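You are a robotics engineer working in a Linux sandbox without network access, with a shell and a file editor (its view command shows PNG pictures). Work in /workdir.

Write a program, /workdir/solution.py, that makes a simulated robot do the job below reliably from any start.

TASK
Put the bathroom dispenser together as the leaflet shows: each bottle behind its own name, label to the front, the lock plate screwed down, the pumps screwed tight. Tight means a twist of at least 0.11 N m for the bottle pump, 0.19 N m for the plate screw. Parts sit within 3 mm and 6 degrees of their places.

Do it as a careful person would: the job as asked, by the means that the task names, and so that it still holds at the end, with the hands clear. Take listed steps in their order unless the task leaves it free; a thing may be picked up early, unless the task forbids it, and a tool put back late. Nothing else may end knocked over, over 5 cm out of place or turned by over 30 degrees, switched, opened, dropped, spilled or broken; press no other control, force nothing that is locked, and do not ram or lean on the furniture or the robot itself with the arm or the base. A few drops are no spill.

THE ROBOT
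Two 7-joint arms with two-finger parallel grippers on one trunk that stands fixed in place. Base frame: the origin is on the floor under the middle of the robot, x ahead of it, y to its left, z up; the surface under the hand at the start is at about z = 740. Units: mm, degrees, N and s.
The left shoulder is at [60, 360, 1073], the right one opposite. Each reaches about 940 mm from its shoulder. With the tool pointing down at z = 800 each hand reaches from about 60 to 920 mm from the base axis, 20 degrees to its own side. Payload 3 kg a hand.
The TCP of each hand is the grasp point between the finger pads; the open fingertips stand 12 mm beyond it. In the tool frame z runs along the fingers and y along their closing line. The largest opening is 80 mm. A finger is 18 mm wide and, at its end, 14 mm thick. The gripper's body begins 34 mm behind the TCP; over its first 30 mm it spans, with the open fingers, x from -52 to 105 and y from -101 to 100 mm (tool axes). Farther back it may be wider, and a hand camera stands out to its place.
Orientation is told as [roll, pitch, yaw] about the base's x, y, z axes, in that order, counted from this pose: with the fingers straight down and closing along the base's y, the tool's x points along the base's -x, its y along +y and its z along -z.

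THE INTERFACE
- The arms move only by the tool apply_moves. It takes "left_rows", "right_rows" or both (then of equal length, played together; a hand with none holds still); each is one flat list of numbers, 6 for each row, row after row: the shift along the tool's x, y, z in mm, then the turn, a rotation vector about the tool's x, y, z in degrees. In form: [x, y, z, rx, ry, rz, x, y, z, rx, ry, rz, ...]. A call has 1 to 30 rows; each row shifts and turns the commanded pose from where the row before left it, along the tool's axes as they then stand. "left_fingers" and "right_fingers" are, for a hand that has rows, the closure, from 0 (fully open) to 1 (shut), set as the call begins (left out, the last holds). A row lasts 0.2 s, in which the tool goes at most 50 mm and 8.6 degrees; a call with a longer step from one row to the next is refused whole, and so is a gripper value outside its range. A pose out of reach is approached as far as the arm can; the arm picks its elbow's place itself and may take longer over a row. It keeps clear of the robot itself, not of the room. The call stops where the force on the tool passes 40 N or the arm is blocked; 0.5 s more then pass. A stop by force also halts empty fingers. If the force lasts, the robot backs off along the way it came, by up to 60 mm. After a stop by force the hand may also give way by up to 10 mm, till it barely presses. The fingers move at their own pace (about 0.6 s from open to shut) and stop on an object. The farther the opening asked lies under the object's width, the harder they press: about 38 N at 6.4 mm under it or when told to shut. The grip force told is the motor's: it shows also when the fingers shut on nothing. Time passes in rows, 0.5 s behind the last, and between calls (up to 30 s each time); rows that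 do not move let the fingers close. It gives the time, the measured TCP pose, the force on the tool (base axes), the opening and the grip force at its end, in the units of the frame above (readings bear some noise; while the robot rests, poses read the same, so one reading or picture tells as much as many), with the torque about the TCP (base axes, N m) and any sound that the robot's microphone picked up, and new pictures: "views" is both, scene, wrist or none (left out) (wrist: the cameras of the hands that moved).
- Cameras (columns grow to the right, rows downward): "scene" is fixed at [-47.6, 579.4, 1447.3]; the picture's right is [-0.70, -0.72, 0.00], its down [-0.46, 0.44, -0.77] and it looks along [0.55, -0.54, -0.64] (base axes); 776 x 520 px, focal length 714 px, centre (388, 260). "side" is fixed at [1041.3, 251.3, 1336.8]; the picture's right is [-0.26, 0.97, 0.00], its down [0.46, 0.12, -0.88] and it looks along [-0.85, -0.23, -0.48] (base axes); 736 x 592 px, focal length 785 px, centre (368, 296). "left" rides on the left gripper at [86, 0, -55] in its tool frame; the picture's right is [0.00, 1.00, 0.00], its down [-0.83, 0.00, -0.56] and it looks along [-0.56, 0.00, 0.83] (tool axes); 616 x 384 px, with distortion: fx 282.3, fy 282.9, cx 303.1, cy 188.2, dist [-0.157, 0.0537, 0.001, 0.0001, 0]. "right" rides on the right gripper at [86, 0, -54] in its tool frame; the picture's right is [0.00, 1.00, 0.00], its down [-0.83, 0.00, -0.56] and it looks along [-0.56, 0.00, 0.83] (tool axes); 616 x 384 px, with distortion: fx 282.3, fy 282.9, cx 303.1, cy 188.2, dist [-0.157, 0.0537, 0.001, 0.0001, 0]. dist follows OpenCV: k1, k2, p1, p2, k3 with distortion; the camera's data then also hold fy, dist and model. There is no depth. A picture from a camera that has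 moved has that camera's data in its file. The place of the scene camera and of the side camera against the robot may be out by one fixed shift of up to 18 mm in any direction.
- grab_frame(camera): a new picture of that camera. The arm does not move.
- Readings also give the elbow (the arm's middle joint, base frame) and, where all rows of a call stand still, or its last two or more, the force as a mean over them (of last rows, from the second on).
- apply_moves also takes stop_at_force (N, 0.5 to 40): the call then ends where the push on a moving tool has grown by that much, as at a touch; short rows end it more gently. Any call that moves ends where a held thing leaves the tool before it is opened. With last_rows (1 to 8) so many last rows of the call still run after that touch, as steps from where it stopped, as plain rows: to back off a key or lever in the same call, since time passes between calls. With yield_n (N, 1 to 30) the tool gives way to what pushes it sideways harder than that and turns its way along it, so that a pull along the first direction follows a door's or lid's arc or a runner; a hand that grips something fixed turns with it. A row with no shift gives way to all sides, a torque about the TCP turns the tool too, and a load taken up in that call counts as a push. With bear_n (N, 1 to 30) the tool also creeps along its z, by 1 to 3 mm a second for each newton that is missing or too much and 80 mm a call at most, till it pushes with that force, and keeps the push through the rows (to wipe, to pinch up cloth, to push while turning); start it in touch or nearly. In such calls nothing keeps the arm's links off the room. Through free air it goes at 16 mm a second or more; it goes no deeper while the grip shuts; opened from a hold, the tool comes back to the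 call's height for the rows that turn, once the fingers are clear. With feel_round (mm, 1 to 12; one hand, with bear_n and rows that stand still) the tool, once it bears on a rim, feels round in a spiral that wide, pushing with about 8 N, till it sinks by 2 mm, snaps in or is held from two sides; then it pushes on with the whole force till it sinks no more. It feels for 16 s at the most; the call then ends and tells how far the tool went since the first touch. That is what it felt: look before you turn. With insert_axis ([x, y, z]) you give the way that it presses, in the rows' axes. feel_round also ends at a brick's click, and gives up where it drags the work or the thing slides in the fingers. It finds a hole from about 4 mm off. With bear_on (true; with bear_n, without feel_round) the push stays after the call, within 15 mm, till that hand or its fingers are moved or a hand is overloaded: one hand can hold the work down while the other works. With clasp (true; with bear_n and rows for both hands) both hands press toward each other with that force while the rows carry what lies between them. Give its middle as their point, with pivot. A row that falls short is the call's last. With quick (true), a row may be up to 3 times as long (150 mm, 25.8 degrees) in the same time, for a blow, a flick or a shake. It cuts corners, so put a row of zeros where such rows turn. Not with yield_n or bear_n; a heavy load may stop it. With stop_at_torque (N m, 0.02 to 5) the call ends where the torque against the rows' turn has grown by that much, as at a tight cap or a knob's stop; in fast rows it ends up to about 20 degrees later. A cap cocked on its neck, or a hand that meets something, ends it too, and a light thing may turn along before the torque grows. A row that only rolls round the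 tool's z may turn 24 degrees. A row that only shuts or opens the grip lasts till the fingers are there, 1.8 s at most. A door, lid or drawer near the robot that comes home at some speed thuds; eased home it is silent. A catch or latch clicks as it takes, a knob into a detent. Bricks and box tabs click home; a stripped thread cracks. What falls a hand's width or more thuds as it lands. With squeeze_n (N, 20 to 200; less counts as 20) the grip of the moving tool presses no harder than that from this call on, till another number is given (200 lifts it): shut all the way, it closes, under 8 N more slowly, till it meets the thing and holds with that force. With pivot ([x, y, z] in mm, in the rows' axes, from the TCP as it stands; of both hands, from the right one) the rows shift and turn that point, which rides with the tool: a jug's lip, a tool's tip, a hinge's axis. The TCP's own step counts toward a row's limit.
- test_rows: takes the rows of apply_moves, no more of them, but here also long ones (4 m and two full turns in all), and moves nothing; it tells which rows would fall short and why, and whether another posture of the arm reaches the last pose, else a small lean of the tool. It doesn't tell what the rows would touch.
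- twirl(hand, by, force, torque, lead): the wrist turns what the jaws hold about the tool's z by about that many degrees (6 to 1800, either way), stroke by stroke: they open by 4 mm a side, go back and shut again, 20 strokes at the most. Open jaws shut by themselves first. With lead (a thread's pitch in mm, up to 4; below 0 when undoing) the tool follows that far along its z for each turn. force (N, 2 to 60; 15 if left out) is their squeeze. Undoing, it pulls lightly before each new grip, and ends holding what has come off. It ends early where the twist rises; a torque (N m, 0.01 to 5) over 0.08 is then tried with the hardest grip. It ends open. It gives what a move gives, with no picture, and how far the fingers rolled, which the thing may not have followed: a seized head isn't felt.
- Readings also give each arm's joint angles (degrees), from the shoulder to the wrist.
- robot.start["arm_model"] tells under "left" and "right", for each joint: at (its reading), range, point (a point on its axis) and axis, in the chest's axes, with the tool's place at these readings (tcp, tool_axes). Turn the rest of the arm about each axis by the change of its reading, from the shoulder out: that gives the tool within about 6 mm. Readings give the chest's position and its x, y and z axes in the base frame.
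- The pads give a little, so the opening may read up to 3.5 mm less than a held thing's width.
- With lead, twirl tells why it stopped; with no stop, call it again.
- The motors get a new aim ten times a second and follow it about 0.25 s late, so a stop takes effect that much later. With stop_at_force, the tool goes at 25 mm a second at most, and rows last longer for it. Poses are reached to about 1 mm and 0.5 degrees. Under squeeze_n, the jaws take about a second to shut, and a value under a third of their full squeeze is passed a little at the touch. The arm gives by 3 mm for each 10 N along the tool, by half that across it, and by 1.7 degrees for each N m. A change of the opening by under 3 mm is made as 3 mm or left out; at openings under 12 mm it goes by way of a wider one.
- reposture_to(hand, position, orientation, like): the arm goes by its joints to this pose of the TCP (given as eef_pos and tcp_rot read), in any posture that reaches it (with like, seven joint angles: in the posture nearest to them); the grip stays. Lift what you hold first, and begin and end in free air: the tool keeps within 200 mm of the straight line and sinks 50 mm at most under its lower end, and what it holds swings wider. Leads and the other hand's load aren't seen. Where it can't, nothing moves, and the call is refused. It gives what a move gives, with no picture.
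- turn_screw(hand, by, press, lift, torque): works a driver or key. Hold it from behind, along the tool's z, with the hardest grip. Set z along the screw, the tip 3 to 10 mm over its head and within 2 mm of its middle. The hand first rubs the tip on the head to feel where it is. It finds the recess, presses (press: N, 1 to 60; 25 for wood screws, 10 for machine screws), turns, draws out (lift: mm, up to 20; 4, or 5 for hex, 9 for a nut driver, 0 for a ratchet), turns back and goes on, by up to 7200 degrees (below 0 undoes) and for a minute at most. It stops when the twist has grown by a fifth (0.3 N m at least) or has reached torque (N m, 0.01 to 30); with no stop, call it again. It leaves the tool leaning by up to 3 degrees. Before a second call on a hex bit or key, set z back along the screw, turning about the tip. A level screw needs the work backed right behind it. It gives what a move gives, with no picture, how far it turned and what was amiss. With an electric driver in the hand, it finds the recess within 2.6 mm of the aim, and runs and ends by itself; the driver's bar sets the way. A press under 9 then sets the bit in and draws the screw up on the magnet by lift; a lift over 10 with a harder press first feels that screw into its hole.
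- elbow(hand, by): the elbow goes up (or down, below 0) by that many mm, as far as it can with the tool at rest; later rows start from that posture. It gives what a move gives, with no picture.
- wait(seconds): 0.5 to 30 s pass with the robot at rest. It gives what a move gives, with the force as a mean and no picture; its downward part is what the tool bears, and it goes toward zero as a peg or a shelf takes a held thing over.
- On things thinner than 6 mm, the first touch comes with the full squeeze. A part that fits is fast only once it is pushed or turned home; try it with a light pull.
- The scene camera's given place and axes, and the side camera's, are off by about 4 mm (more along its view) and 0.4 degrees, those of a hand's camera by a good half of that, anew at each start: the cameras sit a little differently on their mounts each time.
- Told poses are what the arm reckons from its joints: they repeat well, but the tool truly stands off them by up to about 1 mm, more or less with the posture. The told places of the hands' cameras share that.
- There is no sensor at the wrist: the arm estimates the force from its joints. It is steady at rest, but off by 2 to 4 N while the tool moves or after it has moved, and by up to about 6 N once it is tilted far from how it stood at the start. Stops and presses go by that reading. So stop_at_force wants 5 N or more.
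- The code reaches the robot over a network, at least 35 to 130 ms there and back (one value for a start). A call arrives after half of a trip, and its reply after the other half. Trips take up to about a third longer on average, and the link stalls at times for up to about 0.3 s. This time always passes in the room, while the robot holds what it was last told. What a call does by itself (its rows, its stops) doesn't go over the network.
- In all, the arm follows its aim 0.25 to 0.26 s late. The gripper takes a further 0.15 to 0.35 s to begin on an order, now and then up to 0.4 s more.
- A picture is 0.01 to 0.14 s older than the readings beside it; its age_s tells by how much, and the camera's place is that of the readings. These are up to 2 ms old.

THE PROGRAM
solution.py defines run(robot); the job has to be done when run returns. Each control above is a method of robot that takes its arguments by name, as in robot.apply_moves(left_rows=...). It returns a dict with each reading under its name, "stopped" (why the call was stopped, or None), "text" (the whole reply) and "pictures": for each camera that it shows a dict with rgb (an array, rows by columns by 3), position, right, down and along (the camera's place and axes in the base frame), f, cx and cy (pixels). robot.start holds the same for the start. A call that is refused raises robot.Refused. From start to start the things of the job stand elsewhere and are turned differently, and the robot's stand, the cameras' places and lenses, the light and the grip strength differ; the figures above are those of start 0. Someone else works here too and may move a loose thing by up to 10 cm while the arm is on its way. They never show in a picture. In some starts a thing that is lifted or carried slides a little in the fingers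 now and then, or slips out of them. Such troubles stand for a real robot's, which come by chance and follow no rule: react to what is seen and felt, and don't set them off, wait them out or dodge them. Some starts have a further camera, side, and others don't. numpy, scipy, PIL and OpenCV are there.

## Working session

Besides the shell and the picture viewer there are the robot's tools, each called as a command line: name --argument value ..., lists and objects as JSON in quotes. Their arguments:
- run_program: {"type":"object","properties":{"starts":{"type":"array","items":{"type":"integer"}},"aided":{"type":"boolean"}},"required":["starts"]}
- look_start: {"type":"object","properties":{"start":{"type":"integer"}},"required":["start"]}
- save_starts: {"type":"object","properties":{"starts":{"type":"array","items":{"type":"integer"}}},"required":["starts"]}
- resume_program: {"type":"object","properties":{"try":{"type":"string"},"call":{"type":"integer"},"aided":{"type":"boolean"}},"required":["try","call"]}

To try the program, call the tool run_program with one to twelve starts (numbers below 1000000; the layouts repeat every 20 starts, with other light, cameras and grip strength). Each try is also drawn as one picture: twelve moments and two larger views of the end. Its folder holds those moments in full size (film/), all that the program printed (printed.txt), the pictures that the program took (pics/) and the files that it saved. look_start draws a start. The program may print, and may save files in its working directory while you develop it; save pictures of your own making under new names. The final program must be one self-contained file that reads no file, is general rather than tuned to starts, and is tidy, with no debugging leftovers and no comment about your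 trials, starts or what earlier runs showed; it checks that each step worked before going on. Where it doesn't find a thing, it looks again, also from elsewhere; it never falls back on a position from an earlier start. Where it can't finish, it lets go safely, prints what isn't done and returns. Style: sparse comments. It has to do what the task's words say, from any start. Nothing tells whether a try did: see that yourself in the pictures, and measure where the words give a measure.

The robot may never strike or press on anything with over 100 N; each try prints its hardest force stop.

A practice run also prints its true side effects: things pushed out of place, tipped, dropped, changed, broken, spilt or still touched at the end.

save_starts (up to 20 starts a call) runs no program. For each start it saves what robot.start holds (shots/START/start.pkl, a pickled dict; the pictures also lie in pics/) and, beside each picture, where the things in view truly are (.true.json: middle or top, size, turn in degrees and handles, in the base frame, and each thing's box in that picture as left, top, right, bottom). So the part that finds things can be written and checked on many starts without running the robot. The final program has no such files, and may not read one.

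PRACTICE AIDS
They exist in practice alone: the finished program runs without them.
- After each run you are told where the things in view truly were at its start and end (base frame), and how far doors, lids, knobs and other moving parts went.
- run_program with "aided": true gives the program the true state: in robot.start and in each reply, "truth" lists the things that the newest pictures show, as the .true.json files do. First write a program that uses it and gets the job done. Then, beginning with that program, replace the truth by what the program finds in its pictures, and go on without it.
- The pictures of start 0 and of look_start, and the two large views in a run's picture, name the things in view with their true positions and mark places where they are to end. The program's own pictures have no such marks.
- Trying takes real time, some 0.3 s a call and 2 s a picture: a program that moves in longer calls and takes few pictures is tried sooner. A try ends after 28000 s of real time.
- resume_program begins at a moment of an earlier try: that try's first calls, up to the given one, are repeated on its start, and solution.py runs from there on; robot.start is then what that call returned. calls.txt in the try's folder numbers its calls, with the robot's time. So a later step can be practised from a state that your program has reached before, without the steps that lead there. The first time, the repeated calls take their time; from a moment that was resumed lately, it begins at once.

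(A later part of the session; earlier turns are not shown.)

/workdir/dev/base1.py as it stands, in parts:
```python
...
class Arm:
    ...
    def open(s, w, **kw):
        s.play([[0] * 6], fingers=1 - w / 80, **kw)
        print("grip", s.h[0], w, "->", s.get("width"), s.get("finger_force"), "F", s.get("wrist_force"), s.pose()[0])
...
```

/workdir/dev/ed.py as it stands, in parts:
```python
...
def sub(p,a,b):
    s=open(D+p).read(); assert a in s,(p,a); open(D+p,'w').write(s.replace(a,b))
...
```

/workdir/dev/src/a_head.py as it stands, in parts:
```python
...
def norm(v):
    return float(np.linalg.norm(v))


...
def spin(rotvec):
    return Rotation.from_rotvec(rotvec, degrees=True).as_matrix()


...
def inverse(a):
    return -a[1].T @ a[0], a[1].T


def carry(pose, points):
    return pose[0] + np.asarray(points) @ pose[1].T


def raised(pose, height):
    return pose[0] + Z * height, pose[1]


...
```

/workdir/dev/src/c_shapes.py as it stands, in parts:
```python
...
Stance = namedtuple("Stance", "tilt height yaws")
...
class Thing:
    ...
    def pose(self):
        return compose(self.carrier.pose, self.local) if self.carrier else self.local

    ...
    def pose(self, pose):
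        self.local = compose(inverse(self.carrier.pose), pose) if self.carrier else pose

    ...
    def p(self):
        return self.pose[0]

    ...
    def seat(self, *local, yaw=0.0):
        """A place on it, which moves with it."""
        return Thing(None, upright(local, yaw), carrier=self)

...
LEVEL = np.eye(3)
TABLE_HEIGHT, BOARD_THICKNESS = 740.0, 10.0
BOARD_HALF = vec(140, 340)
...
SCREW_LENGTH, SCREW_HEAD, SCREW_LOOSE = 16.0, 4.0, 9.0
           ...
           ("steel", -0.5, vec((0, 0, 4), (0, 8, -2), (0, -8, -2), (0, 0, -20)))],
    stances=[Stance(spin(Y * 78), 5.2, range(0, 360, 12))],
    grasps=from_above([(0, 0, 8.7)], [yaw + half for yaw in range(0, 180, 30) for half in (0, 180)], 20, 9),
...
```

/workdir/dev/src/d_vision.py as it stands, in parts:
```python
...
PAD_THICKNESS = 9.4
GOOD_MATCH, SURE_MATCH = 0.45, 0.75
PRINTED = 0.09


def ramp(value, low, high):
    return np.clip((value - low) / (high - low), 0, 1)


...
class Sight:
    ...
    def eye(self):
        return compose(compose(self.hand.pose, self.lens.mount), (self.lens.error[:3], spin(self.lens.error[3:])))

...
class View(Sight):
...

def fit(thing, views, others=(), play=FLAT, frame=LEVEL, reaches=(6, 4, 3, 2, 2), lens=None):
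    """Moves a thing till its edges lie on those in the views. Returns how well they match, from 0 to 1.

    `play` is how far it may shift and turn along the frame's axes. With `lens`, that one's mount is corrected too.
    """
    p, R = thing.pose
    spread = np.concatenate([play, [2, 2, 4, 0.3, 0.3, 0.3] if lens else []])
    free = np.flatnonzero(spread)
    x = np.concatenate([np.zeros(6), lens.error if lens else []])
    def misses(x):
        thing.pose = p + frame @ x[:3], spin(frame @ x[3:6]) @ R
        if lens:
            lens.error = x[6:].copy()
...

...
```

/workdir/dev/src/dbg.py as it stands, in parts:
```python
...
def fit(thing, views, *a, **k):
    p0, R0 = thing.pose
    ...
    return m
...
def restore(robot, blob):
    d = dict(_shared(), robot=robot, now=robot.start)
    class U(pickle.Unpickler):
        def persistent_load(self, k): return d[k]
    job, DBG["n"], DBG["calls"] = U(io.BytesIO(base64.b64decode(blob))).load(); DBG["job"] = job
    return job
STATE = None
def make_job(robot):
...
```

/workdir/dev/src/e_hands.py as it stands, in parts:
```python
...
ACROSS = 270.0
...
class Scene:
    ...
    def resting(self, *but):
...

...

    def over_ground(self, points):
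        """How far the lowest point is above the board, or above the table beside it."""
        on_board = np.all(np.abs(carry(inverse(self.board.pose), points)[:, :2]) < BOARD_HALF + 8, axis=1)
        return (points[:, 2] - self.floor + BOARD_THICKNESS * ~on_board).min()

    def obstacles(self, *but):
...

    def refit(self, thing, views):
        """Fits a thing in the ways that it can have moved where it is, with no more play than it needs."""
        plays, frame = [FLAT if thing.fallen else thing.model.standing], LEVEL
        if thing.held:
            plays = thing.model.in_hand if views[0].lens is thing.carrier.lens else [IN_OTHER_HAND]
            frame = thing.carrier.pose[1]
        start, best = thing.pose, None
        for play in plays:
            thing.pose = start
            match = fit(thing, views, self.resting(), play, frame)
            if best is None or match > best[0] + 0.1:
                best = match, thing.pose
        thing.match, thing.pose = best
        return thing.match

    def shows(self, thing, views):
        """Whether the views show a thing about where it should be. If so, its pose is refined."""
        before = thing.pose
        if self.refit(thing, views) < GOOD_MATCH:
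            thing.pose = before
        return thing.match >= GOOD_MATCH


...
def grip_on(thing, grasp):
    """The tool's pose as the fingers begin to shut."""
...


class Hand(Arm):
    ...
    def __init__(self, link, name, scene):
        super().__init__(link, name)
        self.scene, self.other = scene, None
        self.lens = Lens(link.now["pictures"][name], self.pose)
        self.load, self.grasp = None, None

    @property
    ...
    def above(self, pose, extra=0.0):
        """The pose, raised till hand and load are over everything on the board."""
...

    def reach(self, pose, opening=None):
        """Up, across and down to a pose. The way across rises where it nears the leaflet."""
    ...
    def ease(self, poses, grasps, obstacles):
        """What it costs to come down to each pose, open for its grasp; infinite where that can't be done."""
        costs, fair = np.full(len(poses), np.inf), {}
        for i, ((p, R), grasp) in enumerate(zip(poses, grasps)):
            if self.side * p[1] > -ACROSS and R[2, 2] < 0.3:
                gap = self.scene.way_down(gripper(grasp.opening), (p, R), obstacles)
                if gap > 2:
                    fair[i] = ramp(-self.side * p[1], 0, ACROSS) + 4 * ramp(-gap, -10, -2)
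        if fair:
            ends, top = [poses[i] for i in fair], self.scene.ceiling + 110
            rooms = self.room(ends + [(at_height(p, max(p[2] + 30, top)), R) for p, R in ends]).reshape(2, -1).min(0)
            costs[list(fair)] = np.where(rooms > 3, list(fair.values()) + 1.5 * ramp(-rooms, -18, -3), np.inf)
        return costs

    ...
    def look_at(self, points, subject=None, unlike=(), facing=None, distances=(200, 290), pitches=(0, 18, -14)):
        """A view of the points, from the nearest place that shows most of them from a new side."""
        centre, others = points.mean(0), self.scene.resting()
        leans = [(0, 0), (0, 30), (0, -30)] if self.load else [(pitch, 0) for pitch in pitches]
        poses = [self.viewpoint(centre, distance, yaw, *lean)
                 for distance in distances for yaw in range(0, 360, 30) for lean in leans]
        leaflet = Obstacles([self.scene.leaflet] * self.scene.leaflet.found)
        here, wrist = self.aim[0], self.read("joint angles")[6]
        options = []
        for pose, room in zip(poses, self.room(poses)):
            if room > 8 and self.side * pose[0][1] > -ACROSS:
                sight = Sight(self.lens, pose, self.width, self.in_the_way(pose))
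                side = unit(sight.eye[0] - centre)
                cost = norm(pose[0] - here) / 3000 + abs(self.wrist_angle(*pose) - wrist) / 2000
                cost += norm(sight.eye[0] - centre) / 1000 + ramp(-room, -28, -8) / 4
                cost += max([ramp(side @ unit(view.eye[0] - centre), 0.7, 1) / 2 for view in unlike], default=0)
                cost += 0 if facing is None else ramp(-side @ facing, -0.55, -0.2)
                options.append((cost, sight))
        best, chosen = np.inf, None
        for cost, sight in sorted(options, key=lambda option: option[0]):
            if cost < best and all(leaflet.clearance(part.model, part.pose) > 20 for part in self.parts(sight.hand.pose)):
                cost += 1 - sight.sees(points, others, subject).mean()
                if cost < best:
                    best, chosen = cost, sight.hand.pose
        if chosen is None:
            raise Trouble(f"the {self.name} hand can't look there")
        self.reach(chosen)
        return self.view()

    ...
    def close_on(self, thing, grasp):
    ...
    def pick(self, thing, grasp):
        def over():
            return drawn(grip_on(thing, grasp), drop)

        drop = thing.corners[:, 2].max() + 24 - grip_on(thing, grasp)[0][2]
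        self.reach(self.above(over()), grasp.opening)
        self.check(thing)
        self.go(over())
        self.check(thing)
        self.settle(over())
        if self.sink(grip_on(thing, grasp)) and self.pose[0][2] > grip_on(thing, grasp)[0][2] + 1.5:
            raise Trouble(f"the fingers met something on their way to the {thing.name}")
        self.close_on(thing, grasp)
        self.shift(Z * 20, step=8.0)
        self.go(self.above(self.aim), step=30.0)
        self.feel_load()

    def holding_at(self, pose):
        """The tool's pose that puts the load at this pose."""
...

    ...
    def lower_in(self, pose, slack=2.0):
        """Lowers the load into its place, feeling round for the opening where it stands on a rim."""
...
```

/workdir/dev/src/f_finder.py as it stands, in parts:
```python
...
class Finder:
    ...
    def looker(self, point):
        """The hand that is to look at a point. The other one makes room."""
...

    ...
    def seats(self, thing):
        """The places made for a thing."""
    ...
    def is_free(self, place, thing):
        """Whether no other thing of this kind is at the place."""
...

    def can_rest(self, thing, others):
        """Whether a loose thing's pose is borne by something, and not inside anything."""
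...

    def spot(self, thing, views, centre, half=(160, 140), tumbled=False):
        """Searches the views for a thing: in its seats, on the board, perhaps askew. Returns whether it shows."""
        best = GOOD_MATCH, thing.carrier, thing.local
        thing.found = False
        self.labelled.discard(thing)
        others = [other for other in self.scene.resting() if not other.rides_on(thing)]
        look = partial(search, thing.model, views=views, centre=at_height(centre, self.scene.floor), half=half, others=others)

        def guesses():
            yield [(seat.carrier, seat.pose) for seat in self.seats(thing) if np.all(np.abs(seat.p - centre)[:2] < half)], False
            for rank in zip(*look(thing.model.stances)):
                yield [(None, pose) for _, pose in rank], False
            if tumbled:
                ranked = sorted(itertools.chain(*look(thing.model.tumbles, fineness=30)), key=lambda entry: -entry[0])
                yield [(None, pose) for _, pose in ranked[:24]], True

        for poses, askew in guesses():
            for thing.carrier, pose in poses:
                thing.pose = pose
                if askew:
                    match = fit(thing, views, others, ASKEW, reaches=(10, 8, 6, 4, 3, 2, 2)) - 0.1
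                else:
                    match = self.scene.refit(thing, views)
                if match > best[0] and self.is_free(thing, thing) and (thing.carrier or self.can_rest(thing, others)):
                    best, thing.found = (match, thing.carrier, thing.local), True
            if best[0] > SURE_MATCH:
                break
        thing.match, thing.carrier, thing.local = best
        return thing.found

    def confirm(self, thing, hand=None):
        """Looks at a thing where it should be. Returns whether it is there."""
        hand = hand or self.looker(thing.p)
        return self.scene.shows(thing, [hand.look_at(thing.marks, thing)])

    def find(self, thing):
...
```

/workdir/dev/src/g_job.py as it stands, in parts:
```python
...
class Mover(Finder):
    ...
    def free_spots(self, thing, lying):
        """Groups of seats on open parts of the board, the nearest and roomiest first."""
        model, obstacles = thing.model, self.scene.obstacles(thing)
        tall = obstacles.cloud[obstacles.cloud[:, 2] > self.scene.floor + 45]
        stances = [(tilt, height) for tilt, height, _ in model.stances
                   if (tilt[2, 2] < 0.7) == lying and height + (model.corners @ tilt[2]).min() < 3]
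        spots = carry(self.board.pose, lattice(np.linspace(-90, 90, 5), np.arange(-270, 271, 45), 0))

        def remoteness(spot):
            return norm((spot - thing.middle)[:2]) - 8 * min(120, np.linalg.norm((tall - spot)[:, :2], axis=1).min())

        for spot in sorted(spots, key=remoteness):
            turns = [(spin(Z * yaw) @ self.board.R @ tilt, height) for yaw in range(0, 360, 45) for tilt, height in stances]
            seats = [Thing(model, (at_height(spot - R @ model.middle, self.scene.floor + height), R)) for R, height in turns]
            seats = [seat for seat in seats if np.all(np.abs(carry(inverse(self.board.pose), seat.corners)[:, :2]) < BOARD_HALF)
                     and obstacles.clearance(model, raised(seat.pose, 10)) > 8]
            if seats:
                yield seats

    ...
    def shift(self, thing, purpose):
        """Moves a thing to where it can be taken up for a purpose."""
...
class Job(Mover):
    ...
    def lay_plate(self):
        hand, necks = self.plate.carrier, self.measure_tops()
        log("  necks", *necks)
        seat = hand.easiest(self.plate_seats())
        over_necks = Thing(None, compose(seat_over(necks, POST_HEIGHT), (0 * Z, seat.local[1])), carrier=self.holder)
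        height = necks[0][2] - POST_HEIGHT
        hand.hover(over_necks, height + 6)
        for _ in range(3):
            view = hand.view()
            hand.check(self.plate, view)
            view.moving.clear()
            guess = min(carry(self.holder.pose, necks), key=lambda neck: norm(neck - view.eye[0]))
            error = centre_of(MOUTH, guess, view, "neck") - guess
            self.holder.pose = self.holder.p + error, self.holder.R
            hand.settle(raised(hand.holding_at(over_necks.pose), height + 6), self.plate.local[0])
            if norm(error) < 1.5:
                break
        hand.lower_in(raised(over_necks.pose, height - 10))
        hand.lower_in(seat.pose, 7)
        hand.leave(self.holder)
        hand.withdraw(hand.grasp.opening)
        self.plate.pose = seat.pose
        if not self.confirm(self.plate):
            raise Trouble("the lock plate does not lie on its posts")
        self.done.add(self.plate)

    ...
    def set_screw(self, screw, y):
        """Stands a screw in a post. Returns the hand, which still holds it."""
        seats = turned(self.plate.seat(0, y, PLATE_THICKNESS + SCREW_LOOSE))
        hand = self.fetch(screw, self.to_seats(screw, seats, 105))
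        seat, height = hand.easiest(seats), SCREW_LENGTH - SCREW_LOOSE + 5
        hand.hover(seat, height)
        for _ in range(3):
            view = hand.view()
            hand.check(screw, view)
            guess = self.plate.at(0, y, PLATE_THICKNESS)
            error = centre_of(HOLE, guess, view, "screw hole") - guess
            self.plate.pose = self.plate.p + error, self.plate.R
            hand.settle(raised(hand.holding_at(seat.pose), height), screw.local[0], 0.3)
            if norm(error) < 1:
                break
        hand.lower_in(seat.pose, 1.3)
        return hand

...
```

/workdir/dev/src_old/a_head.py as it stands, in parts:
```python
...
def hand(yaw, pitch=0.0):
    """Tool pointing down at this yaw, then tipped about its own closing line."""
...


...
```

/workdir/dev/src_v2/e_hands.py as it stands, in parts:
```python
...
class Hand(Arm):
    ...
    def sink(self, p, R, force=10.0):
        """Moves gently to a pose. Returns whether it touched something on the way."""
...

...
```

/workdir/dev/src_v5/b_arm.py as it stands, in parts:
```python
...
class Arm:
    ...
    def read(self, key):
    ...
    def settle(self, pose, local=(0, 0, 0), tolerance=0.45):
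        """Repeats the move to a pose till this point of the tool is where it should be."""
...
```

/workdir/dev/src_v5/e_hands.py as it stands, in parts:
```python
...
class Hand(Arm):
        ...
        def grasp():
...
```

```bash
cd /workdir; cat dev/show.py dev/lab.py; SIZE=616 COLS=2 SC=1 python3 dev/show.py 035_start42 131:pump 135:pump 69 78
```

```text
# show.py run view[:name] ... : overlays of the fits made on those views
exec(open('/workdir/dev/lab.py').read())
run=sys.argv[1]; F=fits(run); ims=[]; sc=float(os.environ.get('SC',1)); size=os.environ.get('SIZE'); gain=float(os.environ.get('GAIN',1))
for a in sys.argv[2:]:
    n,_,name=a.partition(':'); n=int(n)
    fs=[f for f in F if n in f['views'] and name in f['name']]
    if not fs: ims.append(draw(load(run,n),[],sc=sc,text=str(n),gain=gain)); continue
    last={f['name']:f for f in fs}; ts=[]; 
    held=[f for f in last.values() if f['held']]
    T={k:Thing(model_of(k),f['after'],k) for k,f in last.items()}
    v=load(run,n,fs[-1]['error'],T[held[0]['name']] if held else None)
    o=[Thing(model_of(k),p,k) for k,p in fs[-1]['others'] if k not in T or (k in('screw','pump'))]
    t=T[fs[-1]['name']]
    at=t.at(*eval(os.environ['AT'])) if 'AT' in os.environ else t.middle
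    ims.append(draw(v,list(T.values()) if not os.environ.get('RAW') else [],sc=sc,others=o,crop=at if size else None,size=size and tuple(map(int,size.split('x'))),text='%d %s'%(n,' '.join('%s %.2f'%(k[:6],f['match']) for k,f in last.items())),gain=gain))
grid(ims,int(os.environ.get('COLS',2)),'m1.png')
# offline bench: loads the sources and the views and fits that a dev run saved
import os; os.environ['OMP_NUM_THREADS']='1'; os.environ['OPENBLAS_NUM_THREADS']='1'
import glob, pickle, sys, time
import numpy as np
np.set_printoptions(suppress=True, precision=2, linewidth=220)
SRC = sorted(glob.glob('/workdir/dev/src/[a-z]_*.py'))
exec(compile(''.join(open(f).read() for f in SRC), 'src', 'exec'), globals())
def model_of(name):
    if name.endswith(' bottle'): return BOTTLES[name[:-7]]
    return {'board': BOARD, 'stands': FIXTURES, 'leaflet': LEAFLET, 'holder': HOLDER, 'lock plate': PLATE, 'screwdriver': DRIVER, 'screw': SCREW, 'pump': PUMP, 'post': POST_TOP, 'neck': MOUTH, 'screw hole': HOLE}[name]
def rundir(r): return sorted(glob.glob(f'/workdir/runs/{r}*'))[-1] if '_' in str(r) else sorted(glob.glob(f'/workdir/runs/*_start{r}'))[-1]
def fits(run):
    out = []
    with open(rundir(run) + '/fits.pkl', 'rb') as f:
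        while True:
            try: out.append(pickle.load(f))
            except EOFError: return out
def load(run, n, error=None, subject=None):
    d = pickle.load(open(f'{rundir(run)}/v{n:03d}.pkl', 'rb')); pic = dict(d['pic'], rgb=cv2.imread(f'{rundir(run)}/v{n:03d}.png')[:, :, ::-1].copy())
    lens = Lens(pic, d['tool']); lens.mount, lens.wood, lens.error = d['mount'], d['wood'], d['error'] if error is None else error
    moving = {Thing(gripper(round(d['other'][1])), d['other'][0]): d['other'][0]}
    for name, pose in d['loads']: moving[subject if subject is not None and subject.name == name else Thing(model_of(name), pose, name)] = pose
    v = View(pic, lens, d['tool'], d['width'], moving); v.raw, v.n, v.truth = pic['rgb'], n, d['truth']
    return v
def replay(run, f, when='after'):
    t = Thing(model_of(f['name']), f[when], f['name'])
    return t, [load(run, n, f['error'], t if f['held'] else None) for n in f['views']], [Thing(model_of(n), p, n) for n, p in f['others']]
def grid(ims, cols, out, sc=1):
    H = max(i.shape[0] for i in ims); W = max(i.shape[1] for i in ims); rows = (len(ims) + cols - 1) // cols
    M = np.zeros((rows * (H + 2), cols * (W + 2), 3), np.uint8)
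    for k, i in enumerate(ims):
        if i.ndim == 2: i = np.dstack([i] * 3)
        M[k // cols * (H + 2):k // cols * (H + 2) + i.shape[0], k % cols * (W + 2):k % cols * (W + 2) + i.shape[1]] = i
    if sc != 1: M = cv2.resize(M, None, fx=sc, fy=sc, interpolation=cv2.INTER_AREA if sc < 1 else cv2.INTER_CUBIC)
    cv2.imwrite('/workdir/viz/' + out, M[:, :, ::-1])
def draw(view, things, sc=2, crop=None, others=(), size=None, text='', gain=1):
    im = cv2.resize(np.uint8(np.clip(view.raw * float(gain), 0, 255)), None, fx=sc, fy=sc, interpolation=cv2.INTER_CUBIC)
    for t in things:
        P, n, tone = outline(t, view, [o for o in (*things, *others) if o is not t])
        for u, k in zip(view.project(carry(t.pose, P)), tone):
            cv2.circle(im, tuple(np.int32(((u + .5) * sc - .5) * 16)), 14, {0: (255, 0, 255), 1: (255, 0, 0), -1: (0, 255, 255)}[int(k)], -1, cv2.LINE_AA, 4)
    if crop is not None:
        u = np.int32(view.project(vec(*crop)) * sc); w, h = size or (300, 300)
        im = np.pad(im, ((2000, 2000), (2000, 2000), (0, 0)))[2000 + u[1] - h // 2:2000 + u[1] + h // 2, 2000 + u[0] - w // 2:2000 + u[0] + w // 2]
    im = np.ascontiguousarray(im[::-1, ::-1])
    if text: cv2.putText(im, text, (3, 14), cv2.FONT_HERSHEY_SIMPLEX, 0.45, (255, 255, 255), 1, cv2.LINE_AA)
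    return im
def classes(view):
    col = dict(wood=(150, 100, 40), table=(150, 220, 200), green=(0, 200, 0), orange=(255, 100, 0), yellow=(255, 255, 0), dark=(0, 0, 200), light=(255, 255, 255))
    return np.uint8(np.clip(sum(view.maps[k][..., None] * vec(*c) for k, c in col.items()), 0, 255) * (0.5 + 0.5 * view.open_area([])[..., None]))[::-1, ::-1]
def resid(thing, view, others=(), reach=2):
    p, o, t = outline(thing, view, others); px = view.project(carry(thing.pose, p)); off, s = nearest_edges(view, px, o, t, reach)
    return p, off * np.linalg.norm(carry(thing.pose, p) - view.eye[0], axis=1) / 282, sTraceback (most recent call last):
  File "/workdir/dev/show.py", line 15, in <module>
    ims.append(draw(v,list(T.values()) if not os.environ.get('RAW') else [],sc=sc,others=o,crop=at if size else None,size=size and tuple(map(int,size.split('x'))),text='%d %s'%(n,' '.join('%s %.2f'%(k[:6],f['match']) for k,f in last.items())),gain=gain))
               ~~~~^^^^^^^^^^^^^^^^^^^^^^^^^^^^^^^^^^^^^^^^^^^^^^^^^^^^^^^^^^^^^^^^^^^^^^^^^^^^^^^^^^^^^^^^^^^^^^^^^^^^^^^^^^^^^^^^^^^^^^^^^^^^^^^^^^^^^^^^^^^^^^^^^^^^^^^^^^^^^^^^^^^^^^^^^^^^^^^^^^^^^^^^^^^^^^^^^^^^^^^^^^^^^^^^^^^^^^^^^^^^^^^^^^^^^^^^^^
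  File "<string>", line 43, in draw
ValueError: not enough values to unpack (expected 2, got 1)
```

```bash
cd /workdir; sed -i 's/2: (0, 255, 0)//; s/-1: (0, 255, 255)}/-1: (0, 255, 255), 2: (0, 255, 0)}/' dev/lab.py; COLS=2 SC=1 python3 dev/show.py 035_start42 131:pump 147:xx 69 78
```

```text
(no output)
```

View /workdir/viz/m1.png

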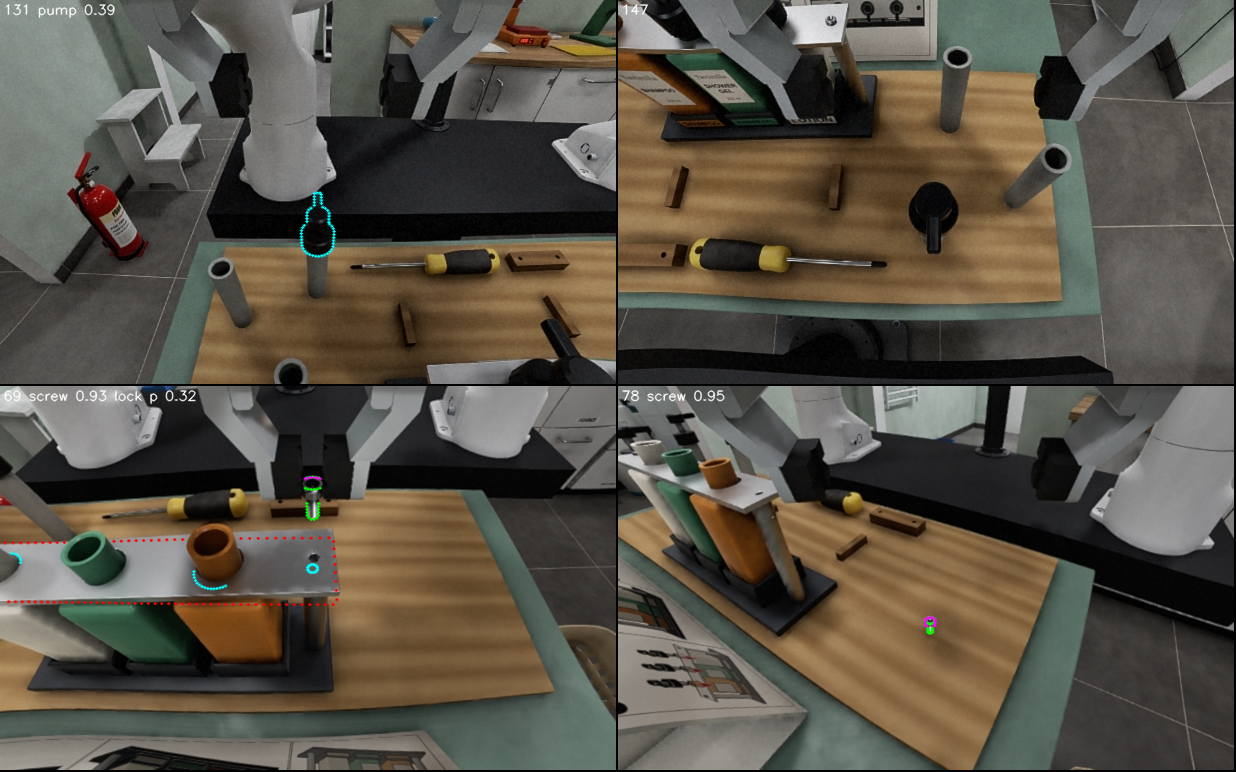

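```bash
cd /workdir/runs/035_start42; sed -n '44,137p' log.txt | grep -v " view " | cut -c1-175
```

```text
 297   fit lock plate m0.10 v48,49,50 [ 286.6 -407.2  884.3] yaw -35.8 tilt 41.5 d [-4.6  0.5 -0.5] 7.2  | err -152.8 -171.9  -9.8 tyaw -2 tilt 7
 311   fit lock plate m0.99 v51 [ 438.4 -236.   894.4] yaw -2.1 tilt 6.7 d [-0.2 -0.1  0. ] 0.0  | err   0.1  -0.0   0.8 tyaw -2 tilt 7
 311 # fetch lock plate  call 181
 311   plan lock plate ('2.37', 'right', 'yaw 88') 0.5s
 311 # pick lock plate  call 181
 315   fit lock plate m0.93 v52 [ 438.  -236.8  894.4] yaw -2.0 tilt 6.7 d [-0.3 -0.8  0. ] 0.1  | err  -0.3  -0.8   0.8 tyaw -2 tilt 7
 317   fit lock plate m0.95 v53 [ 438.1 -236.8  894.4] yaw -2.0 tilt 6.7 d [ 0.1 -0.1  0. ] 0.0  | err  -0.2  -0.9   0.8 tyaw -2 tilt 7
 318   settle -> None r [ 434.2 -236.9  927.1] [-6.5, -0.4, 88.0] F [0.7, -0.8, 1.1] Tz 0.01 w 60.2
 320   sink -> False r [ 436.9 -236.7  904.4] [-6.5, -0.4, 88.0] F [0.2, 0.3, 1.8] Tz 0.12 w 60.2
 322   close_on -> None r [ 436.8 -236.8  904.3] [-6.5, -0.4, 88.0] F [0.1, 0.1, 1.8] Tz 0.11 w 43.5
 324 ===== lay the lock plate call 192
 324 # lay_plate call 192
 324 # find holder call 192
 329   fit holder     m0.79 v54 [ 463.  -100.6  749.7] yaw -0.3 tilt 0.0 d [-0.7 -0.8  0. ] 0.1  | err   0.0  -0.6   1.7 tyaw 0 tilt 0
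 332   fit holder     m1.00 v55 [ 463.6 -100.9  749.7] yaw -0.2 tilt 0.0 d [ 0.6 -0.3  0. ] 0.1  | err   0.6  -0.9   1.7 tyaw 0 tilt 0
 332   fit post       m1.00 v55 [464.   21.3 871.7] yaw 0.0 tilt 0.0 d [0.  0.2 0. ] 0.0  
 332   fit post       m1.00 v55 [ 463.  -223.   871.7] yaw 0.0 tilt 0.0 d [-0.1 -0.   0. ] 0.0  
 332   fit neck       m1.00 v55 [463.9 -31.3 895.7] yaw 0.0 tilt 0.0 d [ 0.1 -0.4  0. ] 0.0  
 332   fit neck       m1.00 v55 [ 463.5 -101.2  895.7] yaw 0.0 tilt 0.0 d [-0.1 -0.4  0. ] 0.0  
 332   fit neck       m1.00 v55 [ 463.1 -170.5  895.7] yaw 0.0 tilt 0.0 d [-0.2  0.3  0. ] 0.0  
 332   necks [  0.1  69.6 146. ] [ -0.1  -0.4 146. ] [ -0.2 -69.7 146. ]
 332 # hover   call 197
 339   fit lock plate m0.85 v56 [ 464.  -100.6  920.1] yaw -0.6 tilt 0.2 d [-0.   0.2  0.3] 0.2 HELD | err  -0.0  -0.6   0.6 tyaw 0 tilt 1
 339   fit lock plate m0.86 v56 [ 464.  -100.7  920.2] yaw -0.6 tilt 0.3 d [-0.   0.1  0.4] 0.2 HELD | err  -0.0  -0.7   0.7 tyaw 0 tilt 1
 340   settle -> None r [ 463.4 -100.5  912. ] [-0.1, 0.2, 89.6] F [0.5, -0.4, -0.1] Tz 0.22 w 43.5
 341   fit lock plate m0.91 v57 [ 463.4 -100.2  901.9] yaw -0.5 tilt 0.1 d [ 0.   0.4 -0.4] 0.2 HELD | err   0.4  -0.2   0.4 tyaw 0 tilt 1
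 341   fit lock plate m0.92 v57 [ 463.4 -100.   901.7] yaw -0.5 tilt 0.2 d [ 0.   0.7 -0.6] 0.3 HELD | err   0.4  -0.0   0.2 tyaw 0 tilt 1
 343   settle -> None r [ 463.6 -101.   911.9] [-0.1, 0.2, 89.5] F [0.4, -0.2, -1.3] Tz 0.12 w 43.5
 344   fit lock plate m0.91 v58 [ 463.7 -100.5  901.5] yaw -0.5 tilt 0.1 d [ 0.1  0.2 -0.2] 0.1 HELD | err   0.7  -0.5  -0.0 tyaw 0 tilt 1
 344   fit lock plate m0.90 v58 [ 463.7 -100.3  901.3] yaw -0.5 tilt 0.1 d [ 0.   0.3 -0.3] 0.2 HELD | err   0.7  -0.3  -0.2 tyaw 0 tilt 1
 344   fit neck       m0.84 v58 [ 463.  -170.7  895.7] yaw 0.0 tilt 0.0 d [-0.  -0.2  0. ] 0.0  
 346   settle -> None r [ 463.7 -101.8  912.5] [-0.1, 0.2, 89.6] F [0.4, 0.0, -1.3] Tz 0.05 w 43.5
 347   sink -> False r [ 463.7 -101.6  901.5] [-0.1, 0.5, 90.1] F [0.9, 0.8, 3.8] Tz 0.02 w 43.5
 348    >> stopped in row 5 (right hand): the force on the tool changed by as much as was asked; the commanded pose now lies on the row's lin
 348   sink -> True r [ 463.7 -101.4  898.7] [-0.3, 0.2, 90.0] F [1.4, 0.3, 0.2] Tz 0.01 w 43.5
 348   lower -> 2.6 r [ 463.7 -101.4  898.7] [-0.3, 0.2, 90.0] F [1.4, 0.3, 0.2] Tz 0.01 w 43.5
 368    >> the right tool went since the first touch: [0.3, -2.4, 0.7]
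 370   sink -> False r [ 464.1 -104.4  891.7] [0.2, 0.3, 89.0] F [0.0, -0.3, -1.1] Tz -0.04 w 43.5
 370   lower -> -4.4 r [ 464.1 -104.4  891.7] [0.2, 0.3, 89.0] F [0.0, -0.3, -1.1] Tz -0.04 w 43.5
 372    >> stopped in row 9 (right hand): the force on the tool changed by as much as was asked; the commanded pose now lies on the row's lin
 372   sink -> True r [ 464.2 -102.7  884.8] [0.0, 0.0, 88.8] F [0.5, -0.1, 0.8] Tz 0.1 w 43.5
 372   lower -> 2.7 r [ 464.2 -102.7  884.8] [0.0, 0.0, 88.8] F [0.5, -0.1, 0.8] Tz 0.1 w 43.5
 372 # withdraw  call 213
 378   fit lock plate m0.94 v59 [ 463.8 -102.7  871.7] yaw -1.6 tilt 0.0 d [ 0.3 -1.7  0. ] 1.3  | err   0.8  -0.7  -0.8 tyaw -1 tilt 0
 378 ===== put in the right screw call 218
 378 # start_screw  call 218
 378   plan screw ('2.75', 'left', 'yaw 180') 0.1s
 378   plan screw ('2.65', 'right', 'yaw -0') 0.1s
 378 # find screw call 218
 381   fit screw      m0.92 v60 [278.2 -15.5 769.7] yaw -0.2 tilt 0.0 d [-0.1  0.1  0. ] 0.0  | err   0.2  -0.5  -0.3 tyaw 0 tilt 0
 381 # fetch screw  call 220
 381   plan screw ('2.80', 'right', 'yaw -0') 0.4s
 381 # pick screw  call 220
 386   fit screw      m0.96 v61 [278.3 -15.4 769.7] yaw -0.2 tilt 0.0 d [0.1 0.1 0. ] 0.0  | err   0.3  -0.4  -0.3 tyaw 0 tilt 0
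 388   fit screw      m0.70 v62 [278.2 -15.5 769.7] yaw -0.2 tilt 0.0 d [-0.2 -0.1  0. ] 0.0  | err   0.2  -0.5  -0.3 tyaw 0 tilt 0
 391   settle -> None r [277.8 -15.6 793.1] [-0.1, -0.1, 0.0] F [0.6, 0.1, 1.2] Tz 0.16 w 19.7
 392   sink -> False r [277.7 -15.5 778.7] [0.3, 0.1, -0.5] F [0.5, -0.7, 2.7] Tz 0.13 w 19.7
 393   close_on -> None r [277.7 -15.  778.7] [0.2, 0.2, -0.3] F [1.1, -0.8, 1.3] Tz -0.02 w 8.2
 396 # hover   call 232
 399   fit screw      m0.90 v63 [ 460.4 -225.7  933.7] yaw -1.6 tilt 0.1 d [ 0.4 -0.1  0. ] 0.0 HELD | err  -0.6  -0.7  -0.3 tyaw -1 tilt 0
 399   fit screw      m0.87 v63 [ 459.5 -225.6  934.2] yaw -1.6 tilt 1.4 d [-0.4 -0.   0.6] 1.3 HELD | err  -1.3  -0.6   0.2 tyaw -1 tilt 0
 399   fit lock plate m0.88 v63 [ 465.1 -102.6  871.7] yaw -1.7 tilt 0.0 d [1.3 0.1 0. ] 0.1  | err   2.1  -0.6  -0.8 tyaw -1 tilt 0
 401   settle -> None r [ 460.6 -224.8  907.4] [0.0, -0.2, -1.7] F [0.0, 0.5, 0.9] Tz 0.05 w 8.2
 401   fit screw      m0.78 v64 [ 462.8 -224.9  898.5] yaw -1.6 tilt 0.1 d [ 1.5 -0.   0.1] 0.0 HELD | err   0.8  -0.9  -0.5 tyaw -1 tilt 0
 401   fit screw      m0.98 v64 [ 460.9 -224.8  901.1] yaw -1.6 tilt 3.1 d [-0.5  0.1  2.7] 3.2 HELD | err  -1.5  -0.8   2.1 tyaw -1 tilt 0
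 401   fit lock plate m0.86 v64 [ 465.5 -102.5  871.7] yaw -1.7 tilt 0.0 d [0.4 0.1 0. ] 0.0  | err   2.5  -0.5  -0.8 tyaw -1 tilt 0
 402   settle -> None r [ 461.  -224.5  903.9] [-0.1, -3.0, -1.7] F [-0.1, -0.4, 0.7] Tz 0.09 w 8.2
 403   fit screw      m0.81 v65 [ 459.2 -224.5  897.5] yaw -1.7 tilt 0.2 d [-2.4  0.1 -0.2] 0.0 HELD | err  -3.8  -0.5   2.5 tyaw -1 tilt 3
 403   fit screw      m0.88 v65 [ 461.8 -224.6  895.8] yaw -1.7 tilt 1.3 d [ 0.2  0.  -1.9] 1.1 HELD | err  -1.3  -0.6   0.8 tyaw -1 tilt 3
 403   fit screw hole m1.00 v65 [ 461.9 -224.7  876.7] yaw 0.0 tilt 0.0 d [ 0.2 -0.3  0. ] 0.0  | err  -1.1  -0.7 -10.8 tyaw -1 tilt 3
 405   settle -> None r [ 463.7 -224.7  903.8] [0.1, -3.4, -1.7] F [0.6, -0.6, 0.3] Tz 0.03 w 8.2
 406    >> stopped in row 5 (right hand): the force on the tool changed by as much as was asked; the commanded pose now lies on the row's lin
 406   sink -> True r [ 464.  -224.7  902.2] [0.0, -3.4, -1.7] F [1.0, -1.0, 0.5] Tz -0.01 w 8.2
 406   lower -> 10.0 r [ 464.  -224.7  902.2] [0.0, -3.4, -1.7] F [1.0, -1.0, 0.5] Tz -0.01 w 8.2
 416    >> the right tool went since the first touch: [-2.5, 2.4, -8.8]
 416    >> stopped in row 2 (right hand): it sank and bears again, or is held from two sides; the commanded pose is now the measured one
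 417    >> stopped in row 3 (right hand): the force on the tool changed by as much as was asked; the commanded pose now lies on the row's lin
 417   sink -> True r [ 461.8 -222.4  893.2] [0.1, -3.6, -1.7] F [-0.2, 0.0, 3.2] Tz 0.05 w 7.8
 417   lower -> 1.0 r [ 461.8 -222.4  893.2] [0.1, -3.6, -1.7] F [-0.2, 0.0, 3.2] Tz 0.05 w 7.8
```

```bash
cd /workdir; cat dev/ed.py; cat > /tmp/p.py <<'EOF'
exec(open('/workdir/dev/ed.py').read())
sub('c_shapes.py','stances=[Stance(spin(Y * 78), 5.2, range(0, 360, 12))]','stances=[Stance(LEVEL, SCREW_LENGTH, (0, 90)), Stance(spin(Y * 78), 5.2, range(0, 360, 12))]')
sub('d_vision.py','PRINTED = 0.09\n','PRINTED = 0.09\nNEAR, WIDE = (6, 4, 3, 2, 2), (12, 9, 6, 4, 3, 2, 2)\n')
sub('d_vision.py','reaches=(6, 4, 3, 2, 2), lens=None','reaches=NEAR, lens=None')
sub('e_hands.py','''    def over_ground(self, points):
        """How far the lowest point is above the board, or above the table beside it."""
        on_board = np.all(np.abs(carry(inverse(self.board.pose), points)[:, :2]) < BOARD_HALF + 8, axis=1)
        return (points[:, 2] - self.floor + BOARD_THICKNESS * ~on_board).min()
''','''    def on_board(self, points, margin=0.0):
        return np.all(np.abs(carry(inverse(self.board.pose), points)[:, :2]) < BOARD_HALF + margin, axis=1)

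    def over_ground(self, points):
        """How far the lowest point is above the board, or above the table beside it."""
        return (points[:, 2] - self.floor + BOARD_THICKNESS * ~self.on_board(points, 8)).min()
''')
sub('g_job.py','if np.all(np.abs(carry(inverse(self.board.pose), seat.corners)[:, :2]) < BOARD_HALF)','if self.scene.on_board(seat.corners).all()')
sub('e_hands.py','def refit(self, thing, views):','def refit(self, thing, views, reaches=NEAR):')
sub('e_hands.py','''            match = fit(thing, views, self.resting(), play, frame)
            if best is None or match > best[0] + 0.1:
                best = match, thing.pose
''','''            match = fit(thing, views, self.resting(), play, frame, reaches)
            if best is None or match > best[0] + 0.1:
                best = match, thing.pose
            if match > SURE_MATCH:
                break
''')
sub('e_hands.py','''        if self.refit(thing, views) < GOOD_MATCH:
            thing.pose = before
        return thing.match >= GOOD_MATCH
''','''        for reaches in (NEAR, WIDE):
            if self.refit(thing, views, reaches) > GOOD_MATCH:
                return True
            thing.pose = before
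        return False
''')
sub('d_vision.py','GOOD_MATCH, SURE_MATCH = 0.45, 0.75','GOOD_MATCH, SURE_MATCH = 0.45, 0.72')
sub('e_hands.py','''                cost += 0 if facing is None''','''                behind = points + (points - sight.eye[0]) * (points[:, 2:] - self.scene.floor) / (sight.eye[0] - points)[:, 2:]
                cost += 0.3 * np.mean(~self.scene.on_board(behind))
                cost += 0 if facing is None''')
sub('f_finder.py','''        hand = hand or self.looker(thing.p)
        return self.scene.shows(thing, [hand.look_at(thing.marks, thing)])
''','''        hand, views = hand or self.looker(thing.p), []
        for _ in range(2):
            views.append(hand.look_at(thing.marks, thing, views))
            if self.scene.shows(thing, views[-1:]):
                return True
        return False
''')
sub('f_finder.py','''            yield [(seat.carrier, seat.pose) for seat in self.seats(thing) if np.all(np.abs(seat.p - centre)[:2] < half)], False
''','''            seats = [seat for seat in self.seats(thing) if np.all(np.abs(seat.p - centre)[:2] < half)]
            yield [(seat.carrier, seat.pose) for seat in seats if self.is_free(seat, thing)], False
''')
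sub('f_finder.py','''                if match > best[0] and self.is_free(thing, thing) and (thing.carrier or self.can_rest(thing, others)):
''','''                if match > best[0] and self.is_free(thing, thing) and (
                        norm(thing.p - pose[0]) < 12 if thing.carrier else self.can_rest(thing, others)):
''')
sub('f_finder.py','reaches=(10, 8, 6, 4, 3, 2, 2)) - 0.1','reaches=WIDE) - 0.1')
# failed picks
sub('e_hands.py','''        self.load, self.grasp = None, None
''','''        self.load, self.grasp, self.misses = None, None, []
''')
sub('e_hands.py','''                    fair[i] = ramp(-self.side * p[1], 0, ACROSS) + 4 * ramp(-gap, -10, -2)
''','''                    missed = sum(norm(p - miss[0]) < 20 and norm(R - miss[1]) < 0.6 for miss in self.misses)
                    fair[i] = ramp(-self.side * p[1], 0, ACROSS) + 4 * ramp(-gap, -10, -2) + 2 * missed
''')
sub('e_hands.py','''        self.reach(self.above(over()), grasp.opening)
''','''        self.misses.append(grip_on(thing, grasp))
        self.reach(self.above(over()), grasp.opening)
''')
sub('e_hands.py','''        self.close_on(thing, grasp)
        self.shift(''','''        self.close_on(thing, grasp)
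        self.misses.pop()
        self.shift(''')
sub('g_job.py','''        hand.lower_in(raised(over_necks.pose, height - 10))
''','''        hand.lower_in(raised(over_necks.pose, height - 10), 6)
        if not hand.sink(raised(hand.holding_at(seat.pose), 7), 15, 3.0):
            hand.settle(raised(hand.holding_at(seat.pose), 7), self.plate.local[0])
''')
sub('g_job.py','hand.lower_in(seat.pose, 1.3)','hand.lower_in(seat.pose, 2.2)')
sub('dbg.py','''DBG["job"] = job
    return job''','''DBG["job"] = job
    for h in job.hands: h.__dict__.setdefault("misses", [])
    return job''')
EOF
python3 /tmp/p.py && dev/res.sh 034_start46 52; grep -h "lower ->" runs/034*/log.txt | grep "w [78]\.\| w 9\." | cut -c1-100
```

```text
D='/workdir/dev/src/'
def sub(p,a,b):
    s=open(D+p).read(); assert a in s,(p,a); open(D+p,'w').write(s.replace(a,b))
def between(p,a,b,new):
    s=open(D+p).read(); i=s.index(a); j=s.index(b,i+1) if b else len(s); open(D+p,'w').write(s[:i]+new+s[j:])
2245 solution.py
 337   lower -> 7.3 r [ 516.4 -222.   902. ] [0.1, 0.3, -0.1] F [-0.2, 0.4, 1.1] Tz 0.02 w 7.8
 342   lower -> 0.3 r [ 513.8 -222.3  895. ] [-0.2, 0.2, 0.0] F [0.8, 0.2, 1.4] Tz -0.05 w 8.1
 545   lower -> -1.0 l [512.4  21.5 895.4] [-0.1, 2.9, -0.4] F [0.2, 2.3, 4.6] Tz 0.09 w 7.8
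 326   lower -> 7.8 r [ 465.3 -172.3  902.6] [-0.1, 0.0, -0.3] F [2.2, -1.6, -0.5] Tz 0.12 w 7.7
 331   lower -> 0.8 r [ 463.1 -172.1  895.6] [0.0, 0.0, -0.3] F [1.2, 0.0, 1.2] Tz 0.18 w 7.7
 548   lower -> 1.9 r [466.1  71.4 896.6] [-0.2, 0.2, -0.2] F [0.8, -0.5, 0.2] Tz 0.09 w 7.9
 554   lower -> -1.1 r [463.8  72.  893.6] [-0.2, 0.2, 0.0] F [-0.2, -2.4, 4.8] Tz 0.12 w 7.9
 376   lower -> 7.3 r [ 565.5 -122.1  902.1] [0.0, 0.0, 0.1] F [-0.6, 1.2, 1.3] Tz -0.04 w 8.0
 382   lower -> 0.2 r [ 562.9 -121.7  895. ] [-0.1, -0.1, 0.4] F [1.5, 1.8, 1.4] Tz -0.11 w 8.0
 588   lower -> 0.8 l [560.5 121.  897.1] [0.0, 2.1, -0.3] F [1.3, 1.0, -1.5] Tz 0.19 w 8.0
 384   lower -> 8.6 r [ 566.2 -172.4  903. ] [-0.1, 0.2, 0.3] F [-1.0, -0.4, 0.1] Tz 0.08 w 7.7
 391   lower -> 1.5 r [ 562.  -172.4  895.9] [-0.1, 0.1, 0.3] F [0.6, -1.0, 0.4] Tz 0.18 w 7.7
 397   lower -> 1.4 r [ 561.6 -172.7  895.8] [0.3, -1.0, 0.3] F [3.8, -0.7, -1.7] Tz 0.02 w 7.7
 430   lower -> 8.7 r [ 561.6 -173.5  903. ] [-0.1, -0.1, -0.6] F [-0.3, -1.3, 0.1] Tz -0.07 w 7.7
 435   lower -> 3.6 r [ 560.9 -173.4  897.9] [-0.1, -0.1, -0.6] F [-0.2, -0.9, -0.9] Tz -0.03 w 7.7
 446   lower -> 1.9 r [ 558.9 -177.3  896.2] [0.0, -0.1, -0.3] F [1.8, -1.1, -0.9] Tz 0.01 w 7.7
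 476   lower -> -0.7 r [ 559.5 -178.9  896.4] [0.1, 3.2, -0.6] F [0.3, -1.1, 1.7] Tz 0.17 w 7.7
 692   lower -> 4.6 l [559.3  65.7 902.3] [0.0, 2.7, 0.0] F [-2.5, -0.4, 1.1] Tz 0.08 w 7.6
 697   lower -> -2.0 l [560.3  65.2 895.7] [-0.1, 2.6, 0.0] F [-2.7, 0.4, 2.6] Tz 0.0 w 7.6
```

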